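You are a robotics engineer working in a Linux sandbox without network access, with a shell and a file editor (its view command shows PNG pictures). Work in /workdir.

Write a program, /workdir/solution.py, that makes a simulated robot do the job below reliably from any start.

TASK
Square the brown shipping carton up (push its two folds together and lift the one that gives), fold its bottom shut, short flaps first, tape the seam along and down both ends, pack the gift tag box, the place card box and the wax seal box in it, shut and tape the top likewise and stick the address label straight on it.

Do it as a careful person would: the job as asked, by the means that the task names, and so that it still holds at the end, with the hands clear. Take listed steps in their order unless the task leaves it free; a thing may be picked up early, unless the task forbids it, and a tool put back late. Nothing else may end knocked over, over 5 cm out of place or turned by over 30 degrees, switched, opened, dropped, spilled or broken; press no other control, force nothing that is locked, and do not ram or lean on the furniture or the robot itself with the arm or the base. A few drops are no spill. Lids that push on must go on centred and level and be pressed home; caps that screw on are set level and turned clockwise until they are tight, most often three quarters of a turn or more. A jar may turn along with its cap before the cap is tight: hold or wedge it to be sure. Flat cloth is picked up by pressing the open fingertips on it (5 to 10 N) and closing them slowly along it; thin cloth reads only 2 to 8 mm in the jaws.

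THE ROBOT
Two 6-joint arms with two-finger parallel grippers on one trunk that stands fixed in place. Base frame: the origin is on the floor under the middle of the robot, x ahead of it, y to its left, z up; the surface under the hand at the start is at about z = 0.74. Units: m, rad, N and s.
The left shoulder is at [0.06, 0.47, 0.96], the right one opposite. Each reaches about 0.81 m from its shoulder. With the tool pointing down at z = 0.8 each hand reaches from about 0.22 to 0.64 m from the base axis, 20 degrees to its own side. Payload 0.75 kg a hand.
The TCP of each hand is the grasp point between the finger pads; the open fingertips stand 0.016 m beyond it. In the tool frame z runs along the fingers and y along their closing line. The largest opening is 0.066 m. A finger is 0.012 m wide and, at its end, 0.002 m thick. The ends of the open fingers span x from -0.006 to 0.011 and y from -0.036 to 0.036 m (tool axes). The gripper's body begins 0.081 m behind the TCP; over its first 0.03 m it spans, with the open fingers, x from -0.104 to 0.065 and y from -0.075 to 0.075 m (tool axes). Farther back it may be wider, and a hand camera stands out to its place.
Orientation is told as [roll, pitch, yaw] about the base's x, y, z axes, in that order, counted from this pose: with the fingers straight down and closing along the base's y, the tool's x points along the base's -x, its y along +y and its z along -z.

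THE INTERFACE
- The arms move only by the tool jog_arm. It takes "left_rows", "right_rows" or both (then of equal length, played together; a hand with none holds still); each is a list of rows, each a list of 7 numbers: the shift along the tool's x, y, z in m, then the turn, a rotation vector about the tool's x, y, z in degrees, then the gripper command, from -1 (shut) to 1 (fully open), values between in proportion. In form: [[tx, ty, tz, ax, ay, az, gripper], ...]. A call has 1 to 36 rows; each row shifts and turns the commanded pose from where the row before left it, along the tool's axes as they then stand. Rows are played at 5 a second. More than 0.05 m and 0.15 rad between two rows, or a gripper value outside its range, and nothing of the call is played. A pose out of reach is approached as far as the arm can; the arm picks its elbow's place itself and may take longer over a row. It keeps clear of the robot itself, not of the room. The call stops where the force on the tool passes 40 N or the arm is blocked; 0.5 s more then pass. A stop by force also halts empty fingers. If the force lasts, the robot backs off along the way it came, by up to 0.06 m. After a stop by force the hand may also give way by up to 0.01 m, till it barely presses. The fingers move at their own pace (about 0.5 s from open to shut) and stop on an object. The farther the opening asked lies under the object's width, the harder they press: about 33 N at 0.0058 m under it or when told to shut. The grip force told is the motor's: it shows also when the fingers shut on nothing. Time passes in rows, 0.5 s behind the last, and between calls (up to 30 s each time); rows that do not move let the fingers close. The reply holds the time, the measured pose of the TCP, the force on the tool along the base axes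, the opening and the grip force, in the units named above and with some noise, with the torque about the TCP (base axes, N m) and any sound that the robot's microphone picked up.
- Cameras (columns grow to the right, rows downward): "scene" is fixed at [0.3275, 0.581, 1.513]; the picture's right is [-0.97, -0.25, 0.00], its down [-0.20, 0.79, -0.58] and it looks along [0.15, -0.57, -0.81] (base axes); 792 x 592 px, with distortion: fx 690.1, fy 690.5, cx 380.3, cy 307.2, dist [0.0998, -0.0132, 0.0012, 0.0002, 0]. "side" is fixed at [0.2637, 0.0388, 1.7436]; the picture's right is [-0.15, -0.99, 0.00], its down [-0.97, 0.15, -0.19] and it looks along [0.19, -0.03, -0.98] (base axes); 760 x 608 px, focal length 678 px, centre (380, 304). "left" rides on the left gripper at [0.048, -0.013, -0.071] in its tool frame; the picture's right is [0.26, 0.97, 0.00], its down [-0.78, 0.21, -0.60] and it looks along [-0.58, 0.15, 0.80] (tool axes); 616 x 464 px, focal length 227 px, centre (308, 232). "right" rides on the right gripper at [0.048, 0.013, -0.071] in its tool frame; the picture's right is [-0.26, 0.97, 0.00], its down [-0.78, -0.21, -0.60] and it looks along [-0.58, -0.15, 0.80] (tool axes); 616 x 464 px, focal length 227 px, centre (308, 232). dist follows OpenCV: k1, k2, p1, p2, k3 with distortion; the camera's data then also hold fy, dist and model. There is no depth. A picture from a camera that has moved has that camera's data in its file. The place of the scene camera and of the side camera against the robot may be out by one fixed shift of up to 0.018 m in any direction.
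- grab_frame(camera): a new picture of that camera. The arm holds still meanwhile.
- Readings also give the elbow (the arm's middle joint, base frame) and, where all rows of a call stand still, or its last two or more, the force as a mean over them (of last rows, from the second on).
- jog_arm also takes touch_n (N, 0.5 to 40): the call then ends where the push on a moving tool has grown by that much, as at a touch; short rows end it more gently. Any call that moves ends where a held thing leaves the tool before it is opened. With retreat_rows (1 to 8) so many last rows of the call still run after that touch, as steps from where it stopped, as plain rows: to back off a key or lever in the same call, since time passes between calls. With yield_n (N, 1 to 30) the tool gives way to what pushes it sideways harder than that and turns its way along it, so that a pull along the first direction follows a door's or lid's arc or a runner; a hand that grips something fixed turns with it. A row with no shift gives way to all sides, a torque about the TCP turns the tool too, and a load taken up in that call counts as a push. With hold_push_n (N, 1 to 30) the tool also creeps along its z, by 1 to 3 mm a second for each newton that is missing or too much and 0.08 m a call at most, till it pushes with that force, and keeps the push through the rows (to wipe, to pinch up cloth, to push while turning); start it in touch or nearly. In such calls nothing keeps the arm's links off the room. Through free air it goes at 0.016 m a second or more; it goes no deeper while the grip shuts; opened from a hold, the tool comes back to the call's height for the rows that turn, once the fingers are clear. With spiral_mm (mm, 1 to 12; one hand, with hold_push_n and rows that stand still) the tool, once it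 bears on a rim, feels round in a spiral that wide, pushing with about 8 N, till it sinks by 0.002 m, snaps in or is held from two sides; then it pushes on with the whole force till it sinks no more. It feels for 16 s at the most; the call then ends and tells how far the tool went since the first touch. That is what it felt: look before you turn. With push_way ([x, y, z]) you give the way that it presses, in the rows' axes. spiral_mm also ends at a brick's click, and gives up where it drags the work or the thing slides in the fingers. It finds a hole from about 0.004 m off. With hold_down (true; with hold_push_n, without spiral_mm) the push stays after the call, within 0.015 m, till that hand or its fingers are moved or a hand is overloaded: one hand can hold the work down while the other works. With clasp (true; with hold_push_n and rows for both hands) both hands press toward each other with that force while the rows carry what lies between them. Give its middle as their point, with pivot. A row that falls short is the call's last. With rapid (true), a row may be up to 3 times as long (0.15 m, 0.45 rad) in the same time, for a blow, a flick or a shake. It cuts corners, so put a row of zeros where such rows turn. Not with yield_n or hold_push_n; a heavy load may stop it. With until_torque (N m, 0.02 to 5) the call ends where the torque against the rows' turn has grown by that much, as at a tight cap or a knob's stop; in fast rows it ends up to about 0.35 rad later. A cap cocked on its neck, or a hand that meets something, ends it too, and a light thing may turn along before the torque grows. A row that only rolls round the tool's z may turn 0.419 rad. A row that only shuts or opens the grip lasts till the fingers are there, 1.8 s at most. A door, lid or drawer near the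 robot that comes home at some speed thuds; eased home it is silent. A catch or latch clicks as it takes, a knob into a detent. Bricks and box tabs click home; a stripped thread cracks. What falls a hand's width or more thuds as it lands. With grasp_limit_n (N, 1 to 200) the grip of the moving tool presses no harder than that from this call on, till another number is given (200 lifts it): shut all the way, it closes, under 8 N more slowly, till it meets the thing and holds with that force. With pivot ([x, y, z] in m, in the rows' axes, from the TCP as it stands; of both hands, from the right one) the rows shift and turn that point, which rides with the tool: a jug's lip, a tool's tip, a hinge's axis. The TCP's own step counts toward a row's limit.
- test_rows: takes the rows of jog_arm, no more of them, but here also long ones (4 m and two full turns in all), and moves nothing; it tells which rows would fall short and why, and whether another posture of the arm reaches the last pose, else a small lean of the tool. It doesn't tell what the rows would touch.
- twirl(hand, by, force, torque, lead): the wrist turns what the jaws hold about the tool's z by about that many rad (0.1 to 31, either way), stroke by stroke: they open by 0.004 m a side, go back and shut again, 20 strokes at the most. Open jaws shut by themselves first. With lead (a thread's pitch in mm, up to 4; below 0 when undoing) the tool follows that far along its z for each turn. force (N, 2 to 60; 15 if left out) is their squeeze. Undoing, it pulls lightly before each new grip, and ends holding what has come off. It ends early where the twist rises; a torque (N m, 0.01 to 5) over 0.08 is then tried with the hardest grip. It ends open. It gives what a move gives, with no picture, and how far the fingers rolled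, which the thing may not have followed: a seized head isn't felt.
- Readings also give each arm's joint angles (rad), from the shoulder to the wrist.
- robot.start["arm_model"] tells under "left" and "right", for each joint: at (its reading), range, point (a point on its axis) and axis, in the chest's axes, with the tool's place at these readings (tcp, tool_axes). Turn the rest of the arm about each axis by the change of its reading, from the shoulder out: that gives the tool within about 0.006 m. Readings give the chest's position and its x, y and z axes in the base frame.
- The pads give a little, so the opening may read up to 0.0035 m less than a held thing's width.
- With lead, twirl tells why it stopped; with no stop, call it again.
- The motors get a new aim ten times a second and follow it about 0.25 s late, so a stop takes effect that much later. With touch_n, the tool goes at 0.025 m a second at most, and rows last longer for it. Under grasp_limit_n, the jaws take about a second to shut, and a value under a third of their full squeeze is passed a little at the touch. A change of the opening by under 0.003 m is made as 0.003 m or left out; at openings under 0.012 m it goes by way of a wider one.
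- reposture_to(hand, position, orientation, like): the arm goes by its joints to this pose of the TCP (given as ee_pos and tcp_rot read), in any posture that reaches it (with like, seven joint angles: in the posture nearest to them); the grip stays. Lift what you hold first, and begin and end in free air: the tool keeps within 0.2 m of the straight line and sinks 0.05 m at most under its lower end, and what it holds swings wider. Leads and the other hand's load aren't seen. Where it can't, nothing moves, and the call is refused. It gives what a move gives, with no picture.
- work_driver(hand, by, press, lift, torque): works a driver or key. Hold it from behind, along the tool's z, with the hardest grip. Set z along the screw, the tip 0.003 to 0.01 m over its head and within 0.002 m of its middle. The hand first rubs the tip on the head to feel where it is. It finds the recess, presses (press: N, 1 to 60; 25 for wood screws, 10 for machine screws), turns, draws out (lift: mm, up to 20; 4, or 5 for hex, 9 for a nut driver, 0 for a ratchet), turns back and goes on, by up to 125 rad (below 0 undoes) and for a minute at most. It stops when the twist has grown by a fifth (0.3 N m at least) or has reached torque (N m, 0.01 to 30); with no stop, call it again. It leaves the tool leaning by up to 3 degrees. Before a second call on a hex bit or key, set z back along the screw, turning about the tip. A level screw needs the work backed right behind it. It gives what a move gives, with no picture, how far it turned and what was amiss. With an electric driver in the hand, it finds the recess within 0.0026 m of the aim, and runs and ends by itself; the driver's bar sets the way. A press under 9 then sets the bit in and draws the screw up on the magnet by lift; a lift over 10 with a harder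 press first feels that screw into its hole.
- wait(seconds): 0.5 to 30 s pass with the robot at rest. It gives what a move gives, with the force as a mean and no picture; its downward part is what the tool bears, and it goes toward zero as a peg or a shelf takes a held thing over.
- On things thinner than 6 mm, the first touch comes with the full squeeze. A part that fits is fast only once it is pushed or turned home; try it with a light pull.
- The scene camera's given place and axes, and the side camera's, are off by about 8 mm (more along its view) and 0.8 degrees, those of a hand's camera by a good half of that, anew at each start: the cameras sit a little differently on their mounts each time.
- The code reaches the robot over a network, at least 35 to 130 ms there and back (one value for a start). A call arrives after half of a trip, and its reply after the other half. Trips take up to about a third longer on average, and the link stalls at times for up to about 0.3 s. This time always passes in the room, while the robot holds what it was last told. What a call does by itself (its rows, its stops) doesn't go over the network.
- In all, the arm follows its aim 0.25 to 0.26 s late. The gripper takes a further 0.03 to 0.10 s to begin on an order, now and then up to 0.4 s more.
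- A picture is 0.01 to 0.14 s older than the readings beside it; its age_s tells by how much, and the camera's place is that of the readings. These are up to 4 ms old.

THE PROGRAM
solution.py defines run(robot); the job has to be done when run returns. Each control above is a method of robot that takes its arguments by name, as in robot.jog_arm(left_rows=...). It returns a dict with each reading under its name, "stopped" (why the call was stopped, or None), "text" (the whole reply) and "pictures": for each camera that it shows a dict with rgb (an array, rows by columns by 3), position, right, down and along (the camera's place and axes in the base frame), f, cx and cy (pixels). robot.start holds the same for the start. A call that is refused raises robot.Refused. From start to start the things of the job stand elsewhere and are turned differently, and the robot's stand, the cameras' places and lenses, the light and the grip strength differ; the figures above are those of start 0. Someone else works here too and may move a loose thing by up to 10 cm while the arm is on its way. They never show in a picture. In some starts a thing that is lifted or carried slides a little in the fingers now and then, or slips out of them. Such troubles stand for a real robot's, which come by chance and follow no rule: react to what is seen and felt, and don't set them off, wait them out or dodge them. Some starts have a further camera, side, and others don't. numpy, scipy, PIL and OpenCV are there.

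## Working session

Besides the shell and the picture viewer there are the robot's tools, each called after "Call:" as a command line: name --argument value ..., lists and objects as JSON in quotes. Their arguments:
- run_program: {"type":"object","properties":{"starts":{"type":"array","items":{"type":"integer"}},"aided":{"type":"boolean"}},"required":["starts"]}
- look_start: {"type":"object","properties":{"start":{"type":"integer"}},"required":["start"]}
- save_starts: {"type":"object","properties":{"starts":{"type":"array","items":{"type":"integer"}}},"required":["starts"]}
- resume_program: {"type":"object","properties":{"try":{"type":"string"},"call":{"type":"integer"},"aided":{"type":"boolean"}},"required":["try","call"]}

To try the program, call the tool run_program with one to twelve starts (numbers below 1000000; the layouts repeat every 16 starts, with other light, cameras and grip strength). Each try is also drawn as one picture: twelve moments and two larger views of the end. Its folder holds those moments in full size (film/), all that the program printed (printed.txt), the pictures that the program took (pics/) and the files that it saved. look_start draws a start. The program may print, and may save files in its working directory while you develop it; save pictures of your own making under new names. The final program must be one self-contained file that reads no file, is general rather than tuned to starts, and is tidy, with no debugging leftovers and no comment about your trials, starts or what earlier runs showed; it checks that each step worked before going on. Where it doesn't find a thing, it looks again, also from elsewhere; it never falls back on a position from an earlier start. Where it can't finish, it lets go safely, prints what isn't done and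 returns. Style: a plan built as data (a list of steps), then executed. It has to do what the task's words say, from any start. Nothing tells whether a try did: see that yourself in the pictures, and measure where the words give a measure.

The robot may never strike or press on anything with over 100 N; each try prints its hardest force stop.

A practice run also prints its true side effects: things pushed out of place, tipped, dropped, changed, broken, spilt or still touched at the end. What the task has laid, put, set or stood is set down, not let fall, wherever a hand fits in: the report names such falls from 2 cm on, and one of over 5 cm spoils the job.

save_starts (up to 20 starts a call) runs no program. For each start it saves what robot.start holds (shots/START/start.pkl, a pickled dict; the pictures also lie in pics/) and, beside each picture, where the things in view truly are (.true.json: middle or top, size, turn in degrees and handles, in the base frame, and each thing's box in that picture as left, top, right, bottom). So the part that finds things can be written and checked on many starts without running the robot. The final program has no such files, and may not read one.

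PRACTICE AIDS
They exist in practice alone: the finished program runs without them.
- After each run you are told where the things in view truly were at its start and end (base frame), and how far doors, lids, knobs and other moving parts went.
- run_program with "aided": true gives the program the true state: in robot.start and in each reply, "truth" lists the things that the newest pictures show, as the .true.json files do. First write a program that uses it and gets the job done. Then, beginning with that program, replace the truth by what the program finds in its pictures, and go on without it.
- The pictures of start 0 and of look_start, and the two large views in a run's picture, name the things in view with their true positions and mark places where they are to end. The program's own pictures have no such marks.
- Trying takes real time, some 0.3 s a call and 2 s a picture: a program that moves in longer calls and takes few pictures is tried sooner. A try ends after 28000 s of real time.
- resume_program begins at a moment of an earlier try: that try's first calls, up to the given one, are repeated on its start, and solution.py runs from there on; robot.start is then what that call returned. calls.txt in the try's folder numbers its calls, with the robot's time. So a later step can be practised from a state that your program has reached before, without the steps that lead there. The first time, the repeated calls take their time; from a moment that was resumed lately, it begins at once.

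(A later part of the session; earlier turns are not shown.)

```bash
cd /workdir && cat src/a_geo.py src/c_rig.py
```

```text
import cv2
import numpy as np
from scipy.optimize import least_squares
from scipy.spatial.transform import Rotation

# ---------------------------------------------------------------- geometry

EX, EY, EZ = np.eye(3)
TABLE = 0.74
rad, deg = np.radians, np.degrees
norm = np.linalg.norm


class Trouble(Exception):
    """A step did not come off."""


def vec(*a):
    return np.array(a, float)


def unit(v):
    v = np.asarray(v, float)
    return v / norm(v)


def rot(v):
    """Rotation matrix of a rotation vector."""
    t = norm(v)
    if t < 1e-12:
        return np.eye(3)
    x, y, z = np.asarray(v) / t
    k = np.array([[0, -z, y], [z, 0, -x], [-y, x, 0]])
    return np.eye(3) + np.sin(t) * k + (1 - np.cos(t)) * k @ k


def rotvec(R):
    return Rotation.from_matrix(R).as_rotvec()


def wrap(a, period=2 * np.pi):
    return (a + period / 2) % period - period / 2


def heading(a):
    return vec(np.cos(a), np.sin(a), 0)


def aim(z, x):
    """Axes whose z is as given and whose x lies as near as it can to the given one."""
    z = unit(z)
    x = unit(x - z * (z @ np.asarray(x, float)))
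    return np.column_stack([x, np.cross(z, x), z])


class Pose:
    """A place and axes; pose @ pose chains them, pose(points) maps points outward. The pose of a hand may also tell
    with what force the hand is to push there."""
    push = np.zeros(3)

    def __init__(self, p=(0, 0, 0), R=np.eye(3)):
        self.p, self.R = np.array(p, float), np.array(R, float)

    def __matmul__(self, other):
        return Pose(self.p + self.R @ other.p, self.R @ other.R)

    def __call__(self, points):
        return np.asarray(points, float) @ self.R.T + self.p

    def __add__(self, shift):
        return Pose(self.p + shift, self.R)

    def inv(self):
        return Pose(-self.R.T @ self.p, self.R.T)

    def pushing(self, force):
        pose = Pose(self.p, self.R)
        pose.push = np.array(force, float)
        return pose

    def toward(self, other, t):
        pose = Pose(self.p + t * (other.p - self.p), self.R @ rot(t * rotvec(self.R.T @ other.R)))
        return pose.pushing(self.push + t * (other.push - self.push))

    def gap(self, other):
        return norm(other.p - self.p), norm(rotvec(self.R.T @ other.R))


# ---------------------------------------------------------------- the arms' kinematics

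SIDE = {"left": 1, "right": -1}
Q_LOW = vec(-3.054, -1.815, 0.035, -3.054, -1.832, -3.054)
Q_HIGH = vec(3.054, 1.221, 3.106, 3.054, 2.199, 3.054)
UPPER, CRANK, FORE, HAND = np.hypot(0.3, 0.06), np.arctan2(0.06, 0.3), 0.3, 0.2
DOWN = np.diag([-1.0, 1.0, -1.0])
FLANGE = np.array([[0, 0, 1], [0, 1, 0], [-1, 0, 0.0]])
TIP = vec(0.004, 0, 0.016)


def shoulder(hand):
    return vec(0.06, 0.47 * SIDE[hand], 0.96)


def chain(hand, q):
    """Points on the six joint axes, the axes and the pose of the TCP."""
    s, base = SIDE[hand], shoulder(hand)
    R1 = rot(-s * q[0] * EZ)
    elbow = base + R1 @ rot(q[1] * EY) @ vec(0.06, 0, 0.3)
    R3 = R1 @ rot((q[1] + q[2] - np.pi / 2) * EY)
    wrist = elbow + FORE * R3[:, 0]
    R4 = R3 @ rot(-s * q[3] * EX)
    R6 = R4 @ rot(q[4] * EY) @ rot(-s * q[5] * EX)
    axes = [-s * EZ, R1[:, 1], R1[:, 1], -s * R3[:, 0], R4[:, 1], -s * R6[:, 0]]
    points = [base, base, elbow, wrist, wrist, wrist]
    return np.array(points), np.array(axes), Pose(wrist + HAND * R6[:, 0], R6 @ FLANGE)


def forward(hand, q):
    return chain(hand, q)[2]


def inverse(hand, pose, near):
    """Elbow-up joint angles for a pose, the nearest to `near` first; limits are not checked."""
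    s = SIDE[hand]
    w = pose.p - HAND * pose.R[:, 2] - shoulder(hand)
    c = (w @ w - UPPER ** 2 - FORE ** 2) / (2 * UPPER * FORE)
    if abs(c) > 1:
        return []
    bend = np.arccos(c)
    q1 = -s * np.arctan2(w[1], w[0])
    q2 = np.arctan2(np.hypot(w[0], w[1]), w[2]) - np.arctan2(FORE * np.sin(bend), UPPER + FORE * c) - CRANK
    q3 = bend + CRANK
    M = (rot(-s * q1 * EZ) @ rot((q2 + q3 - np.pi / 2) * EY)).T @ pose.R @ FLANGE.T
    found = [vec(q1, q2, q3, -s * np.arctan2(k * M[1, 0], -k * M[2, 0]), k * np.arccos(np.clip(M[0, 0], -1, 1)),
                 -s * np.arctan2(k * M[0, 1], k * M[0, 2])) for k in (1, -1)]
    return sorted(found, key=lambda q: np.abs(q - near)[3:].sum())


# ---------------------------------------------------------------- moving the arms

LAG = rad(vec(0.1, 0.8, 0.48, 0.25, 0.27, 0.2))         # how far friction keeps each joint behind its command
DROOP = rad(vec(0, 0.21, 0.3, 1.6, 1.6, 1.6))           # how far each joint sinks for 1 N m of the arm's own weight
GIVE = rad(vec(0.76, 0.18, 0.16, 0.85, 0.16, 3.0))      # how far each joint gives to 1 N m from outside
STRETCHED = vec(-9, -9, CRANK + 0.1, -9, -9, -9)
ERROR_SPREAD = np.r_[rad(vec(0.8, 0.5, 0.5, 3, 2, 3)), 0.012, 0.012, 0.002, [0.0035] * 3, [rad(0.5)] * 3]


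def read_pose(reply, hand):
    return Pose(reply[hand + "_ee_pos"], Rotation.from_euler("xyz", reply[hand + "_tcp_rot"]).as_matrix() @ DOWN)


def grip_for(opening):
    return float(np.clip((opening - 0.002) / 0.032 - 1, -1, 1))


def tips_at(point, R):
    """The pose of the TCP that puts the middle of the fingertips at a point."""
    return Pose(point - R @ TIP, R)


class Arm:
    """One arm: how its true pose differs from its readings, and what to command to reach a true pose."""

    def __init__(self, hand, start):
        self.hand, self.side = hand, SIDE[hand]
        self.error = np.zeros(15)                       # joint offsets, shift of the base, shift and turn of the camera
        self.sightings = []
        self.command = read_pose(start, hand)
        self.mount = self.command.inv() @ camera_pose(start["pictures"][hand])
        self.read(start)
        self.aim = self.q.copy()                        # the joint readings that the last row was meant to give
        self.trend, self.bias, self.adrift = np.zeros(6), np.zeros(6), False
        self.grip, self.push, self.point = 1.0, np.zeros(3), TIP
        self.held, self.load = [], (0.0, np.zeros(3))   # the blocks of what it holds; their mass and its place

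    def read(self, reply):
        rough = np.delete(reply[self.hand + "_joint angles"], 2)
        self.q = (inverse(self.hand, read_pose(reply, self.hand), rough) or [rough])[0]
        self.opening = reply[self.hand + "_finger_gap"]
        self.force = vec(*reply[self.hand + "_wrist_force"])

    def true(self, q, error=None):
        error = self.error if error is None else error
        return forward(self.hand, q + error[:6]) + error[6:9]

    def eye(self, error=None):
        error = self.error if error is None else error
        return Pose(self.mount.p + error[9:12], rot(error[12:]) @ self.mount.R)

    @property
    def pose(self):
        return self.true(self.q)

    @property
    def goal(self):
        return self.true(self.aim).pushing(self.push)

    @property
    def miss(self):
        return self.pose(self.point) - self.goal(self.point)

    def postures(self, pose, near, margin=0.06):
        """The joint readings that give a true pose, the nearest to `near` first."""
        found = [q - self.error[:6] for q in inverse(self.hand, pose + -self.error[6:9], near + self.error[:6])]
        return [q for q in found if (q > Q_LOW + margin).all() and (q < Q_HIGH - margin).all() and q[2] > CRANK + 0.15]

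    def trace(self, path, q):
        """The joint readings along a path of true poses from q on, or None where the arm can't follow it."""
        track = [q]
        for pose in path:
            found = self.postures(pose, track[-1])
            if not found or np.abs(found[0] - track[-1]).max() > 1.5:
                return None
            track.append(found[0])
        return track[1:]

    def ease(self, q):
        """How far, in rad, the arm is from its joints' ends, from full stretch and from a straight wrist."""
        straight = min(abs(q[4]), abs(q[4] + self.error[4]))
        return min((q - Q_LOW).min(), (Q_HIGH - q).min(), 0.6 * (q[2] - CRANK - 0.1), straight)

    def sag(self, q):
        """How far the joints give under the arm's own weight, the load and the push that is asked for."""
        points, axes, tcp = chain(self.hand, q)

        def torque(at, force, joints=6):
            return (np.cross(at - points, force) * axes).sum(1) * (np.arange(6) < joints)

        weight = -9.81 * EZ
        own = torque(points[2], 0.7 * weight, 2) + torque(points[3], 0.5 * weight, 3) + torque(tcp((-0.015, 0, -0.12)), 0.3 * weight)
        return DROOP * own + GIVE * (torque(tcp(self.load[1]), self.load[0] * weight) - torque(tcp(self.point), self.push)) + self.bias

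    def ask(self, q):
        """What to command for the joints to come to rest at q."""
        self.trend = np.clip(self.trend + (q - self.aim) / rad(0.12), -1, 1)
        return np.clip(q - self.sag(q) + LAG * self.trend, np.maximum(Q_LOW + 0.01, STRETCHED), Q_HIGH - 0.01)

    def row(self, q, push):
        self.push = push
        command = forward(self.hand, self.ask(q))
        step = self.command.inv() @ command
        shift, turn = step.p, rotvec(step.R)
        shift, turn = shift * min(1, 0.0495 / (norm(shift) + 1e-12)), turn * min(1, 0.149 / (norm(turn) + 1e-12))
        self.command, self.aim = self.command @ Pose(shift, rot(turn)), q
        return [float(x) for x in (*shift, *deg(turn), self.grip)]

    def calibrate(self, q, pose, information):
        """Takes in one sighting of the camera's true pose at the joint readings q."""
        floor = np.diag([0.0005 ** 2] * 3 + [0.002 ** 2] * 3)
        weight = np.linalg.cholesky(np.linalg.inv(np.linalg.inv(information) + floor)).T
        self.sightings.append((q, pose, weight))

        def misses(x):
            out = []
            for q, seen, weight in self.sightings:
                eye = self.true(q, x * ERROR_SPREAD) @ self.eye(x * ERROR_SPREAD)
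                out.append(weight @ np.r_[seen.p - eye.p, rotvec(seen.R @ eye.R.T)])
            return np.concatenate(out)

        fit = least_squares(lambda x: np.r_[misses(x), x], self.error / ERROR_SPREAD, loss="soft_l1", f_scale=2.0)
        self.error = fit.x * ERROR_SPREAD
        return np.abs(misses(fit.x)).max()


class Rig:
    """Both arms and all cameras, in the frame in which the mat lies where it was first seen."""

    def __init__(self, robot):
        self.robot, self.reply = robot, robot.start
        self.arms = {hand: Arm(hand, robot.start) for hand in SIDE}
        self.left, self.right = self.arms["left"], self.arms["right"]
        self.fixed = {name: camera_pose(p) for name, p in robot.start["pictures"].items() if name not in SIDE}
        self.white = {name: vec(5.45, 0, 0.02) for name in robot.start["pictures"]}
        self.mat = None

    def call(self, control, **arguments):
        self.reply = getattr(self.robot, control)(**arguments)
        for arm in self.arms.values():
            arm.read(self.reply)
        return self.reply

    def look(self, name):
        picture = self.robot.grab_frame(camera=name)["pictures"][name]
        if name in self.fixed:
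            return View(name, picture, self.fixed[name], self.white[name])
        arm = self.arms[name]
        q = (inverse(name, camera_pose(picture) @ arm.mount.inv(), arm.q) or [arm.q])[0]
        view = View(name, picture, arm.true(q) @ arm.eye(), self.white[name])
        view.q = q
        return view

    def play(self, tracks, **options):
        """Plays tracks ({arm: [(q, push), ...]}) together, a row for each entry."""
        count = max(len(track) for track in tracks.values())
        for first in range(0, count, 36):
            rows = {arm.hand + "_rows": [arm.row(*track[min(k, len(track) - 1)]) for k in range(first, min(count, first + 36))]
                    for arm, track in tracks.items()}
            reply = self.call("jog_arm", **rows, **options)
            if reply["stopped"] or "out of reach" in reply["text"]:
                for arm in tracks:
                    arm.aim, arm.push, arm.adrift = arm.q.copy(), np.zeros(3), True
                    arm.command = forward(arm.hand, arm.q if reply["stopped"] else arm.ask(arm.q))
                raise Trouble("a move was cut short: " + (reply["stopped"] or "out of reach"))

    def glide(self, tracks, **options):
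        """Plays tracks together, with more rows between their entries where one would be too long."""
        fine = {arm: [] for arm in tracks}
        for k in range(max(len(track) for track in tracks.values())):
            ends = {arm: (fine[arm][-1] if k else (arm.aim, arm.push), track[min(k, len(track) - 1)]) for arm, track in tracks.items()}
            parts = max(max(joint_rows(arm, a[0], b[0]), int(np.ceil(norm(b[1] - a[1]) / 5))) for arm, (a, b) in ends.items())
            for arm, (a, b) in ends.items():
                fine[arm] += [(a[0] + (b[0] - a[0]) * t, a[1] + (b[1] - a[1]) * t) for t in np.arange(1, parts + 1) / parts]
        self.play(fine, **options)

    def move(self, goals, speed=0.2, **options):
        """Straight lines through one or more true poses ({arm: pose or [pose, ...]}), the hands keeping pace."""
        goals = {arm: [arm.goal] + (goal if isinstance(goal, list) else [goal]) for arm, goal in goals.items()}
        paths = {arm: [] for arm in goals}
        for k in range(1, max(len(goal) for goal in goals.values())):
            ends = {arm: (goal[min(k - 1, len(goal) - 1)], goal[min(k, len(goal) - 1)]) for arm, goal in goals.items()}
            parts = max(1, *(int(np.ceil(max(d, a / 4) * 5 / speed - 1e-6)) for d, a in (p.gap(q) for p, q in ends.values())))
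            for arm, (a, b) in ends.items():
                paths[arm] += [a.toward(b, (j + 1) / parts) for j in range(parts)]
        tracks = {arm: arm.trace(path, arm.aim) for arm, path in paths.items()}
        if None in tracks.values():
            raise Trouble("a hand can't follow its path")
        self.glide({arm: list(zip(tracks[arm], (pose.push for pose in paths[arm]))) for arm in paths}, **options)

    def swing(self, routes):
        """Goes by the joints through free air ({arm: [q, ...]})."""
        self.glide({arm: [(q, np.zeros(3)) for q in route] for arm, route in routes.items()})

    def sync(self, arm, q):
        """Goes by the joints to q, and leaves the commanded pose known exactly."""
        arm.push = np.zeros(3)
        command = forward(arm.hand, arm.ask(q))
        try:
            self.call("reposture_to", hand=arm.hand, position=command.p.tolist(), like=np.insert(q, 2, 0).tolist(),
                      orientation=Rotation.from_matrix(command.R @ DOWN).as_euler("xyz").tolist())
            arm.command, arm.aim, arm.adrift = command, q, False
        except self.robot.Refused:
            self.swing({arm: [q]})

    def stay(self, arms, rows=1, **options):
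        self.play({arm: [(arm.aim, arm.push)] * rows for arm in arms}, **options)

    def settle(self, *arms):
        """In free air: learns by how much the joints have missed their aim, and makes up for it."""
        for arm in arms:
            miss = arm.q - arm.aim
            arm.bias += miss * np.where(miss * arm.trend < 0, 1.0, 0.7)
            arm.trend = np.where(np.abs(miss) > rad(0.15), -np.sign(miss), arm.trend)
        self.stay(arms)

    def grip(self, arm, opening, rows=3, **options):
        arm.grip = grip_for(opening)
        self.stay([arm], rows, **options)


def joint_rows(arm, a, b):
    """How many rows a straight move of the joints takes."""
    poses = [forward(arm.hand, a + (b - a) * t) for t in np.linspace(0, 1, 5 if np.abs(b - a).max() > 0.3 else 2)]
    rate = max(max(d / 0.044, turn / 0.135) for d, turn in (p.gap(q) for p, q in zip(poses, poses[1:]))) * (len(poses) - 1)
    return max(1, int(np.ceil(max(rate, np.abs(b - a).max() / 0.25))))


# ---------------------------------------------------------------- calibration

# camera's place from the mat's middle (y to the hand's own side), height over the table, and the wrist's roll
SIGHTINGS = [(-0.13, 0.22, 0.36, 0.6), (-0.04, 0.14, 0.27, 2.3), (-0.17, 0.05, 0.27, 1.2), (-0.2, 0.15, 0.24, -0.8),
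             (-0.02, 0.25, 0.30, -1.9), (-0.12, 0.1, 0.33, -0.2), (-0.1, 0.2, 0.3, 1.7)]


def parked(arm):
    return vec(0.25, -0.45, 1.75, 0, 1.75, 0.25)


def gaze(arm, eye, target, roll):
    """Joint readings that put the hand's camera at `eye`, looking at `target`, with the wrist rolled about so."""
    poses = [Pose(eye, aim(target - eye, heading(a))) @ arm.eye().inv() for a in np.arange(0, 2 * np.pi, 0.2)]
    found = [q for pose in poses for q in arm.postures(pose, arm.aim, 0.15) if q[2] > 0.55 and q[4] > 0.25 and abs(q[3]) < 1.4]
    return min(found, key=lambda q: abs(q[5] - roll), default=None)


def calibrate(rig):
    for arm in rig.arms.values():
        rig.sync(arm, parked(arm))
    views = [rig.look(name) for name in rig.fixed]
    rig.mat = find_mat(views)
    if rig.mat is None:
        raise Trouble("the mat is not to be seen")
    for view in views:
        if align_to_mat(view, rig.mat, 0.012, 0.015, (25, 12, 6, 3, 2)) is not None:
            rig.fixed[view.name] = view.pose
        rig.white[view.name] = table_white(view, rig.mat)
    for arm in rig.arms.values():
        for x, y, z, roll in SIGHTINGS:
            q = gaze(arm, rig.mat + vec(x, y * arm.side, z), rig.mat + vec(-0.02, 0.03 * arm.side, 0), roll)
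            if q is None:
                continue
            rig.sync(arm, q)
            view = rig.look(arm.hand)
            information = align_to_mat(view, rig.mat, 0.02, 0.06, (45, 25, 12, 6, 3, 2))
            if information is not None and view.grid_marks > 50:
                rig.white[arm.hand] = table_white(view, rig.mat)
                worst = arm.calibrate(view.q, view.pose, information)
                if len(arm.sightings) >= 5 and worst < 4:
                    break
        rig.sync(arm, parked(arm))
        if len(arm.sightings) < 3:
            raise Trouble(f"the {arm.hand} hand's camera can't be set against the mat")
```

```bash
cd /workdir && cat src/d_models.py src/e_shapes.py src/f_cell.py src/k_fold.py src/l_tape.py
```

```text
# ---------------------------------------------------------------- fitting block models to pictures

CORNERS = np.array([[x, y, z] for x in (-1, 1) for y in (-1, 1) for z in (-1, 1)], float)


def block_edges(half, step):
    """Points on a block's twelve edges, with each edge's direction and the normals of its two faces."""
    out = []
    for i in range(3):
        j, k = (i + 1) % 3, (i + 2) % 3
        count = int(2 * half[i] / step)
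        for a in (-1, 1):
            for b in (-1, 1):
                for t in (np.arange(count) + 0.5) / max(count, 1) * 2 - 1:
                    e = np.eye(3)
                    out.append([t * half[i] * e[i] + a * half[j] * e[j] + b * half[k] * e[k], e[i], a * e[j], b * e[k]])
    return np.array(out)


def silhouette(view, blocks):
    mask = np.zeros(view.rgb.shape[:2], np.uint8)
    for pose, half in blocks:
        corners = pose(CORNERS * half)
        if view.depth(corners).min() > 0.005:
            hull = cv2.convexHull(np.int32(np.clip(view.project(corners), -4000, 4000) * 16))
            cv2.fillConvexPoly(mask, hull, 1, shift=4)
    return mask


def edge_marks(view, points, along, outward, reach, gate):
    """Which edge points are found in the picture, where, and the normal there. gate(inner, outer) tells by colour."""
    uv, n, _ = view.across(points, along, outward)
    d, f, seen = view.profile(uv, n, reach + 2.5, view.stack)
    good = gate(f[:, :-10, :3], f[:, 10:, :3]) & seen[:, :-10] & seen[:, 10:]
    slope = norm(f[:, 6:-4, 3:] - f[:, 4:-6, 3:], axis=-1)
    off, height = peak(d[5:-5], slope * good / (1 + (d[5:-5] / (1.5 * reach)) ** 2))
    return height > 5, uv + off[:, None] * n, n


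def fit_blocks(views, model, x0, spread, gate, reaches=(0.02, 0.01, 0.005, 0.003), step=0.008):
    """Fits the outline of model(x), a list of (pose, half sizes), to the views. Returns x, its spread and its support."""
    edges = [block_edges(half, step) for _, half in model(x0)]
    x, marks, fit = np.array(x0, float), [], None

    def points(x):
        return np.vstack([pose(e[:, 0]) for (pose, _), e in zip(model(x), edges)])

    def misses(x):
        at = points(x)
        return np.concatenate([((view.project(at[index]) - uv) * n).sum(1) / px for view, index, uv, n, px in marks])

    for reach in reaches:
        blocks, at, marks, offered = model(x), points(x), [], 0
        along, n1, n2 = (np.vstack([e[:, k] @ pose.R.T for (pose, _), e in zip(blocks, edges)]) for k in (1, 2, 3))
        for view in views:
            ray = at - view.pose.p
            index = np.flatnonzero(((ray * n1).sum(1) * (ray * n2).sum(1) < 0) & (view.depth(at) > 0.03)
                                   & view.inside(view.project(at), 4))
            if len(index) == 0:
                continue
            uv, n, _ = view.across(at[index], along[index], (n1 + n2)[index])
            mask = silhouette(view, blocks)
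            index = index[(view.sample(uv + 2 * n, mask) == 0) & (view.sample(uv + 4 * n, mask) == 0)]
            if len(index) == 0:
                continue
            px = float(np.clip(round(reach * view.f[0] / np.median(view.depth(at[index]))), 2, 30))
            found, uv, n = edge_marks(view, at[index], along[index], (n1 + n2)[index], px, gate)
            marks.append((view, index[found], uv[found], n[found], max(0.6, px / 5)))
            offered += len(index)
        if sum(len(m[1]) for m in marks) < 8:
            return np.array(x0, float), np.array(spread, float), 0.0
        fit = least_squares(lambda y: np.r_[0.6 * soften(misses(x0 + y * spread)), y], (x - x0) / spread, max_nfev=15)
        x = x0 + fit.x * spread
    return x, np.sqrt(np.diag(np.linalg.inv(fit.jac.T @ fit.jac))) * spread, np.sum(np.abs(misses(x)) < 1.5) / offered


def is_card(f):
    return (f[..., 1] < -0.05) & (f[..., 1] > -0.33) & (f[..., 2] > 0.08) & (f[..., 2] - f[..., 1] > 0.2)


def is_tape(f):
    return (f[..., 2] > 0.5) & (f[..., 1] < -0.12) & (f[..., 2] > -1.25 * f[..., 1])


def is_robot(f):
    return (f[..., 0] < -0.75) & (np.abs(f[..., 1]) < 0.13) & (np.abs(f[..., 2]) < 0.15)


def card_edge(inner, outer):
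    return ((is_card(inner) | is_tape(inner)) & ~is_robot(outer)
            & ((outer[..., 2] - outer[..., 1] < 0.16) | ((outer[..., 1] < -0.36) & ~is_tape(outer))))


def level(x):
    """The frame on the table at x[:2], turned by x[2]."""
    return Pose(vec(x[0], x[1], TABLE), rot(x[2] * EZ))


def likeness(view, test):
    """A picture that is 1 where the colour passes the test, 0 where the robot may hide it, and -1 elsewhere."""
    if test not in view.maps:
        f = view.stack[..., :3]
        view.maps[test] = cv2.GaussianBlur(np.where(test(f), 1, np.where(is_robot(f), 0, -1)).astype(np.float32), (0, 0), 1.5)
    return view.maps[test]


def agreement(views, test, points):
    """For each point, the mean over the views of its likeness."""
    total = 0
    for view in views:
        uv = view.project(points)
        total = total + view.sample(uv, likeness(view, test)) * view.inside(uv)
    return total / len(views)


def search(views, parts, middle, reach, yaw, turn, cell=0.025, step=rad(12)):
    """The score, place and yaw at which a thing's parts, [(colour test, points)], fall best on their colours."""
    best = vec(middle[0], middle[1], yaw)
    for _ in range(4):
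        shifts = np.arange(-np.ceil(reach / cell), np.ceil(reach / cell) + 1) * cell
        places = table_grid(best[0] + shifts, best[1] + shifts, TABLE).reshape(-1, 3)
        yaws = best[2] + np.arange(-np.ceil(turn / step), np.ceil(turn / step) + 1) * step
        scores = np.array([np.mean([agreement(views, test, places[:, None] + points @ rot(a * EZ).T).mean(1)
                                    for test, points in parts], 0) for a in yaws])
        k, j = np.unravel_index(scores.argmax(), scores.shape)
        best, reach, turn, cell, step = np.r_[places[j, :2], yaws[k]], cell, step / 2, cell / 2, step / 2
    return scores.max(), best


# ---------------------------------------------------------------- the carton

LENGTH, WIDTH, HEIGHT, CARD, FLAP = 0.21, 0.15, 0.091, 0.0035, 0.076
WALLS = ("front", "right", "back", "left")


def carton_blocks(pose, shear, flaps):
    """The carton's walls and flaps. Its frame lies in the middle of the front wall's inner face: x toward the right
    wall, y toward the top, z into the carton. shear is 90 degrees when square; flaps[end][wall], bottom first, is 0
    for a flap in line with its wall and 90 degrees for a shut one."""
    side = WIDTH * vec(np.cos(shear), 0, np.sin(shear))
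    corners = [-LENGTH / 2 * EX, LENGTH / 2 * EX, LENGTH / 2 * EX + side, -LENGTH / 2 * EX + side]
    blocks = []
    for k in range(4):
        a, b = corners[k], corners[(k + 1) % 4]
        x = unit(b - a)
        z = np.cross(x, EY)
        wall = pose @ Pose((a + b) / 2 - CARD / 2 * z, np.column_stack([x, EY, z]))
        span, high = (LENGTH / 2, HEIGHT / 2) if k % 2 == 0 else (WIDTH / 2, HEIGHT / 2 - 0.004)
        blocks.append((wall, vec(span, high, CARD / 2)))
        for end, sign in enumerate((-1, 1)):
            flap = wall @ Pose(sign * high * EY, rot(sign * flaps[end][k] * EX)) @ Pose(sign * FLAP / 2 * EY)
            blocks.append((flap, vec(span - (0.002 if k % 2 == 0 else 0.005), FLAP / 2, CARD / 2)))
    return blocks


def surface(blocks, step):
    """Points spread over the middle planes of flat blocks."""
    def spread(half):
        count = max(2, round(2 * half / step))
        return np.linspace(-half + 0.003, half - 0.003, count)

    return np.vstack([pose(table_grid(spread(half[0]), spread(half[1]), 0).reshape(-1, 3)) for pose, half in blocks])


class Carton:
    """Where the carton is. Its stance is "lying" on its front wall, "upturned" on its top flaps or "upright" on its
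    shut bottom. x holds its place, the heading of its length, its shear and the angles of the four flaps that are
    toward the robot (lying) or up (standing): near, right, far and left."""

    def __init__(self, stance, x):
        self.stance, self.x = stance, np.r_[x, np.zeros(8 - len(x))]
        self.shear, self.flaps = self.x[3], self.x[4:]
        self.level = level(self.x)                      # on the table, under the front wall's or the carton's middle
        self.u, self.w = self.level.R[:, 0], self.level.R[:, 1]
        self.rim = HEIGHT + (FLAP if stance == "upturned" else CARD / 2)
        self.top = self.level.p + (self.rim + CARD / 2) * EZ
        if stance == "lying":
            self.pose = self.level + CARD * EZ
        else:
            half = WIDTH / 2 * vec(np.cos(self.shear), np.sin(self.shear), 0)
            self.pose = self.level @ Pose((self.rim - HEIGHT / 2) * EZ - half, rot(-np.pi / 2 * EX))

    def blocks(self):
        return carton_blocks(self.pose, self.shear, [self.flaps, [np.pi / 2 * (self.stance == "upright")] * 4])

    def hinge(self, k):
        """Standing: the frame in the middle of a flap's crease, with x into the carton and z up."""
        wall, half = self.blocks()[3 * k]
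        return Pose(wall(-half[1] * EY), aim(EZ, wall.R[:, 2]))

    def fitted(self, views, spread, reaches=(0.01, 0.005, 0.003)):
        """The carton near this one whose outline fits the views best, and how much of its outline was found."""
        x, _, support = fit_blocks(views, lambda x: Carton(self.stance, x).blocks(), self.x, np.asarray(spread) + 1e-6,
                                   card_edge, reaches)
        return Carton(self.stance, x), support


def find_carton(views, stance, shears, flaps, middle, yaws):
    """Looks for the carton in that stance and with those flaps, within 0.2 m of the middle."""
    found = []
    for shear in shears:
        points = surface(Carton(stance, np.r_[0, 0, 0, shear, flaps]).blocks(), 0.04) - TABLE * EZ
        found += [(*search(views, [(is_card, points)], middle, 0.2, yaw, 0), shear) for yaw in yaws]
    spread = np.r_[0.01, 0.01, 0.1, 0.1 if len(shears) > 1 else 0.05, [0.03] * 4]
    fits = [Carton(stance, np.r_[x, shear, flaps]).fitted(views, spread, (0.02, 0.01, 0.005, 0.003))
            for _, x, shear in sorted(found, key=lambda f: -f[0])[:4]]
    return max(fits, key=lambda f: f[1])
# ---------------------------------------------------------------- the shapes of the hands and the tape gun

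def span(x, y, z):
    """The block between so much and so much on each axis."""
    low, high = np.array([x, y, z], float).T
    return Pose((low + high) / 2), (high - low) / 2


def placed(pose, blocks):
    return [(pose @ p, half) for p, half in blocks]


def hand_blocks(opening):
    fingers = [span(x, sorted((k * opening / 2, k * (opening / 2 + thick))), z) for k in (-1, 1) for x, thick, z in (
        ((-0.002, 0.009), 0.003, (0.008, 0.016)), ((-0.007, 0.014), 0.009, (-0.006, 0.008)),
        ((-0.015, 0.021), 0.017, (-0.026, -0.006)), ((-0.027, 0.033), 0.028, (-0.07, -0.026)))]
    return fingers + [span((-0.03, 0.045), (-0.075, 0.075), (-0.1, -0.07)), span((0.035, 0.062), (-0.025, 0.025), (-0.09, -0.068)),
                      span((-0.105, -0.03), (-0.022, 0.022), (-0.14, -0.095)), span((-0.035, 0.035), (-0.04, 0.04), (-0.225, -0.1))]


def arm_blocks(arm, q):
    """The hand with what it holds, the forearm and the upper arm at these joint readings."""
    points, axes, tcp = chain(arm.hand, q + arm.error[:6])
    links = [(Pose((a + b) / 2, aim(b - a, axes[1])), vec(0.032, 0.03, norm(b - a) / 2)) for a, b in (points[2:4], points[1:3])]
    return placed(Pose(arm.error[6:9]), placed(tcp, hand_blocks(0.034 + 0.032 * arm.grip) + arm.held) + links)


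def clearance(some, others):
    """A lower bound on the distance between two lists of blocks; below 0 where they overlap."""
    (pa, Ra, ha), (pb, Rb, hb) = ((np.array([p.p for p, _ in blocks]), np.array([p.R.T for p, _ in blocks]),
                                   np.array([half for _, half in blocks])) for blocks in (some, others))
    Ra, Rb = np.broadcast_arrays(Ra[:, None], Rb[None])
    crossed = np.cross(Ra[:, :, :, None], Rb[:, :, None]).reshape(*Ra.shape[:2], 9, 3)
    length = norm(crossed, axis=-1, keepdims=True)
    axes = np.concatenate([Ra, Rb, np.where(length > 1e-3, crossed / (length + 1e-12), EZ)], 2)
    reach = ((np.abs(axes @ Ra.swapaxes(2, 3)) * ha[:, None, None]).sum(-1)
             + (np.abs(axes @ Rb.swapaxes(2, 3)) * hb[None, :, None]).sum(-1))
    return (np.abs((axes * (pb[None] - pa[:, None])[:, :, None]).sum(-1)) - reach).max(-1).min()


# The gun's frame lies in the middle of its roll, with x toward its nose, y away from its roller and z up as it lies.
ROLLER, ROLLER_RADIUS = vec(0.103, -0.065, 0), 0.0125
GUN_BLOCKS = [(Pose(R=rot(rad(a) * EZ)), vec(0.052, 0.014, 0.029)) for a in range(0, 180, 30)] + [
    span((0.03, 0.105), (-0.062, -0.025), (-0.029, 0.029)), span((-0.19, -0.04), (-0.04, -0.018), (-0.029, -0.007))]
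GUN_HOLD = tips_at(vec(-0.072, -0.029, -0.0155), aim(vec(np.sin(rad(42)), 0, -np.cos(rad(42))), -EX))
# ---------------------------------------------------------------- getting about

def slant(toward, degrees):
    """The direction that leans so far from straight down."""
    return np.asarray(toward) * np.sin(rad(degrees)) - EZ * np.cos(rad(degrees))


def pressing(point, normal, R, finger=0.0):
    """The pose in which the shut fingertips, or the one so far along y, just touch a face at that point."""
    return tips_at(point + normal * (np.abs(normal @ R)[:2] @ (0.005, 0.0015 if finger else 0.003)) - finger * R[:, 1], R)


class Way:
    """Of several paths of poses for an arm, the one that it follows with the most ease, and its posture at the start."""

    def __init__(self, arm, paths, obstacles=()):
        self.arm, self.path, self.q, self.ease, self.choice = arm, None, None, -np.inf, None
        for k, path in enumerate(paths):
            for q in arm.postures(path[0], arm.aim):
                track = arm.trace(path, q)
                if track is None:
                    continue
                ease = min(0.3, *(arm.ease(q) for q in track)) - 0.003 * np.abs(q - arm.aim).sum() - 0.04 * k / len(paths)
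                if obstacles and ease > self.ease:
                    ease += 20 * min(0, *(clearance(arm_blocks(arm, q), obstacles) - 0.008 for q in track))
                if ease > self.ease:
                    self.path, self.q, self.ease, self.choice = path, q, ease, k


class Cell(Rig):
    """The rig, and what is known of the things on the table."""

    def __init__(self, robot):
        super().__init__(robot)
        self.things = {}

    @property
    def carton(self):
        return self.things["carton"]

    def obstacles(self, *but):
        """The blocks of the robot's body, the leaflet behind the mat and the things, but for those named."""
        x, y, _ = self.mat
        blocks = [span((-0.2, 0.17), (-0.35, 0.35), (0.5, 0.84)), span((x + 0.245, x + 0.5), (y - 0.3, y + 0.3), (0.7, 1.0))]
        return blocks + [block for name, thing in self.things.items() if name not in but for block in thing.blocks()]

    def travel(self, goals):
        """Goes through free air to joint readings ({arm: q}), with the arms raised on the way as far as is needed."""
        fixed = self.obstacles() + [span((0.1, 1), (-1, 1), (0.5, TABLE))]

        def room(qs):
            left, right = (arm_blocks(arm, qs.get(arm, arm.aim)) for arm in (self.left, self.right))
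            moving = (left if self.left in goals else []) + (right if self.right in goals else [])
            return min(clearance(moving, fixed), clearance(left, right))

        def least_room(routes):
            return min(room({arm: route[k] + (route[k + 1] - route[k]) * t for arm, route in routes.items()})
                       for k, count in enumerate((3, 12, 3)) for t in (np.arange(count) + 0.5) / count)

        need, tried = min(0.03, room({}), room(goals)) - 0.003, []
        for first, last in ((0, 0), (0, 0.2), (0.2, 0), (0.2, 0.2), (0.2, 0.45), (0.45, 0.2), (0.45, 0.45), (0.7, 0.7)):
            routes = {arm: [arm.aim, arm.aim - first * np.eye(6)[1], q - last * np.eye(6)[1], q] for arm, q in goals.items()}
            tried.append((least_room(routes), routes))
            if tried[-1][0] >= need:
                break
        least, routes = max(tried, key=lambda t: t[0])
        if least < min(0, need):
            raise Trouble("there is no clear way for the arms")
        self.swing({arm: route[1:] for arm, route in routes.items()})

    def begin(self, *ways):
        """Takes the arms to the start of their ways and on to the second pose, where they settle."""
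        if any(way.path is None for way in ways):
            raise Trouble("the work is out of reach")
        self.travel({way.arm: way.q for way in ways})
        self.move({way.arm: way.path[1] for way in ways})
        self.settle(*(way.arm for way in ways))

    def watch(self, middle, *arms):
        """Takes the hands, clear over everything, to where their cameras see the work."""
        goals = {}
        for arm in arms or self.arms.values():
            toward = unit(vec(0.6, -0.8 * arm.side, 0))
            pose = tips_at(vec(middle[0], middle[1], TABLE + 0.31) - 0.25 * toward, aim(slant(toward, 24), -toward))
            goals[arm] = arm.postures(pose, vec(0, 0, 0, 0, 1.3, 0))[0]
        self.travel(goals)
        for arm in goals:
            if arm.adrift:
                self.sync(arm, arm.aim)

    def views(self):
        return [self.look(name) for name in (*self.fixed, *SIDE)]
# ---------------------------------------------------------------- folding an end shut

def on_flap(carton, k, angle, radius, shift, R, force=0.0, off=0.0, finger=0.0):
    """The pose that pushes on a standing carton's flap, folded so far, at that distance from its crease."""
    hinge, t = carton.hinge(k), rad(angle)
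    normal = hinge.R @ vec(-np.cos(t), 0, np.sin(t))
    point = hinge(radius * vec(np.sin(t), 0, np.cos(t))) + (CARD / 2 + off) * normal + shift
    return pressing(point, normal, R, finger).pushing(-force * normal)


def flap_path(carton, k, last, radius, shift, axes, force, finger=0.0):
    """From clear above a flap onto it, and round with it to the last angle; axes(angle) gives the hand's axes."""
    first = min(deg(carton.flaps[k]), last - 20)

    def at(angle, force=0.0, off=0.0):
        return on_flap(carton, k, angle, radius, shift, axes(angle), force, off, finger)

    angles = np.linspace(first, last, int((last - first) / 12) + 2)
    return [at(first, off=0.03) + 0.04 * EZ, at(first, off=0.018)] + [at(a, force * min(1, (a - first) / 45)) for a in angles]


def short_way(carton, arm, last, across):
    inward = arm.side * carton.u
    return Way(arm, [flap_path(carton, 2 + arm.side, last, 0.05, across * carton.w, lambda a: aim(slant(inward, 50 - a / 8), -inward), 5)])


def holding_way(carton, arm, shift=0.0):
    """One open finger presses the short flap on its side down; then the hand rights itself, a finger on each flap."""
    inward, k = arm.side * carton.u, 2 + arm.side

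    def axes(lean):
        return aim(rot(rad(8) * carton.u) @ slant(inward, lean), -carton.w)

    finger, where = -0.0345 * np.sign(axes(0)[:, 1] @ inward), 0.046 * carton.w + shift * inward
    path = flap_path(carton, k, 97, 0.0725, where, lambda a: axes(28), 3.5, finger)
    return Way(arm, [path + [on_flap(carton, k, 97, 0.0725, where, axes(lean), force, 0, finger) for lean, force in ((17, 3.5), (6, 7))]])


def pinching_way(carton, arm, k, last=78):
    """The fingers take a long flap by its end and turn it about its crease."""
    inward, first = arm.side * carton.u, min(deg(carton.flaps[k]), 50)

    def at(angle, lean, roll):
        flap = carton.hinge(k) @ Pose(R=rot(rad(angle) * EY))
        z = inward * np.sin(rad(lean)) - flap.R[:, 2] * np.cos(rad(lean))
        return tips_at(flap(0.048 * EZ) - 0.076 * inward, aim(z, roll * flap.R[:, 2]))

    paths = []
    for lean, roll in ((65, -1), (65, 1), (75, -1), (75, 1)):
        start = at(first, lean, roll)
        back = start + -0.045 * start.R[:, 2]
        paths.append([back + 0.03 * EZ, back, start] + [at(a, lean, roll).pushing(-(3 + a / 25) * EZ) for a in np.linspace(first, last, 9)[1:]])
    return Way(arm, paths)
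# ---------------------------------------------------------------- taping a seam

END, TAIL = LENGTH / 2 + CARD, 0.052


def gun_on(carton, along, depth, face, lean, force=0.0, off=0.0, hold=GUN_HOLD):
    """The hand's pose with the gun's roller on the seam's line, so far along it to the left and so far below the top.
    face is -90 on the right end, 0 on the top and 90 on the left end; lean is the gun's slope."""
    ahead = -carton.u
    normal = ahead * np.sin(rad(face)) + EZ * np.cos(rad(face))
    nose, side = -(ahead * np.cos(rad(lean)) + EZ * np.sin(rad(lean))), np.cross(EZ, ahead)
    R = np.column_stack([nose, np.cross(side, nose), side])
    roller = carton.top + along * ahead - depth * EZ + (ROLLER_RADIUS + off) * normal
    return (Pose(roller - R @ ROLLER, R) @ hold).pushing(-force * normal + 0.2 * force * np.cross(side, normal))


def tape_legs(carton, hold=GUN_HOLD):
    """The gun's way in four legs: to the right end, up it and on to the top, along the seam, and down the left end."""
    def on(*where):
        return gun_on(carton, *where, hold=hold)

    return ([on(-END, -0.06, -90, 62, 0, 0.025), on(-END, 0.0, -90, 70, 0, 0.025), on(-END, TAIL, -90, 75, 0, 0.02)],
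            [on(-END, TAIL, -90, 75), on(-END, TAIL, -90, 75, 6), on(-END, 0.025, -90, 73, 6), on(-END, 0, -90, 66, 6),
             on(-END, 0, -60, 63, 6), on(-END, 0, -30, 60, 7), on(-END, 0, 0, 58, 9), on(-0.065, 0, 0, 58, 10)],
            [on(-0.02, 0, 0, 58, 10), on(0.03, 0, 0, 52, 10), on(0.08, 0, 0, 40, 10)],
            [on(END, 0, 0, 36, 10), on(END, 0, 30, 36, 9), on(END, 0, 60, 36, 8), on(END, 0, 90, 36, 8), on(END, 0.025, 90, 36, 8),
             on(END, TAIL, 90, 36, 8)])


def flat_on(carton, along, across, height, force=0.0):
    """The pose in which the back of the shut fingers lies flat across the seam."""
    R = aim(slant(carton.w, 68), EZ)
    return Pose(carton.top - along * carton.u + across * carton.w + height * EZ - R @ vec(-0.001, 0, 0.016), R).pushing(-force * EZ)
```

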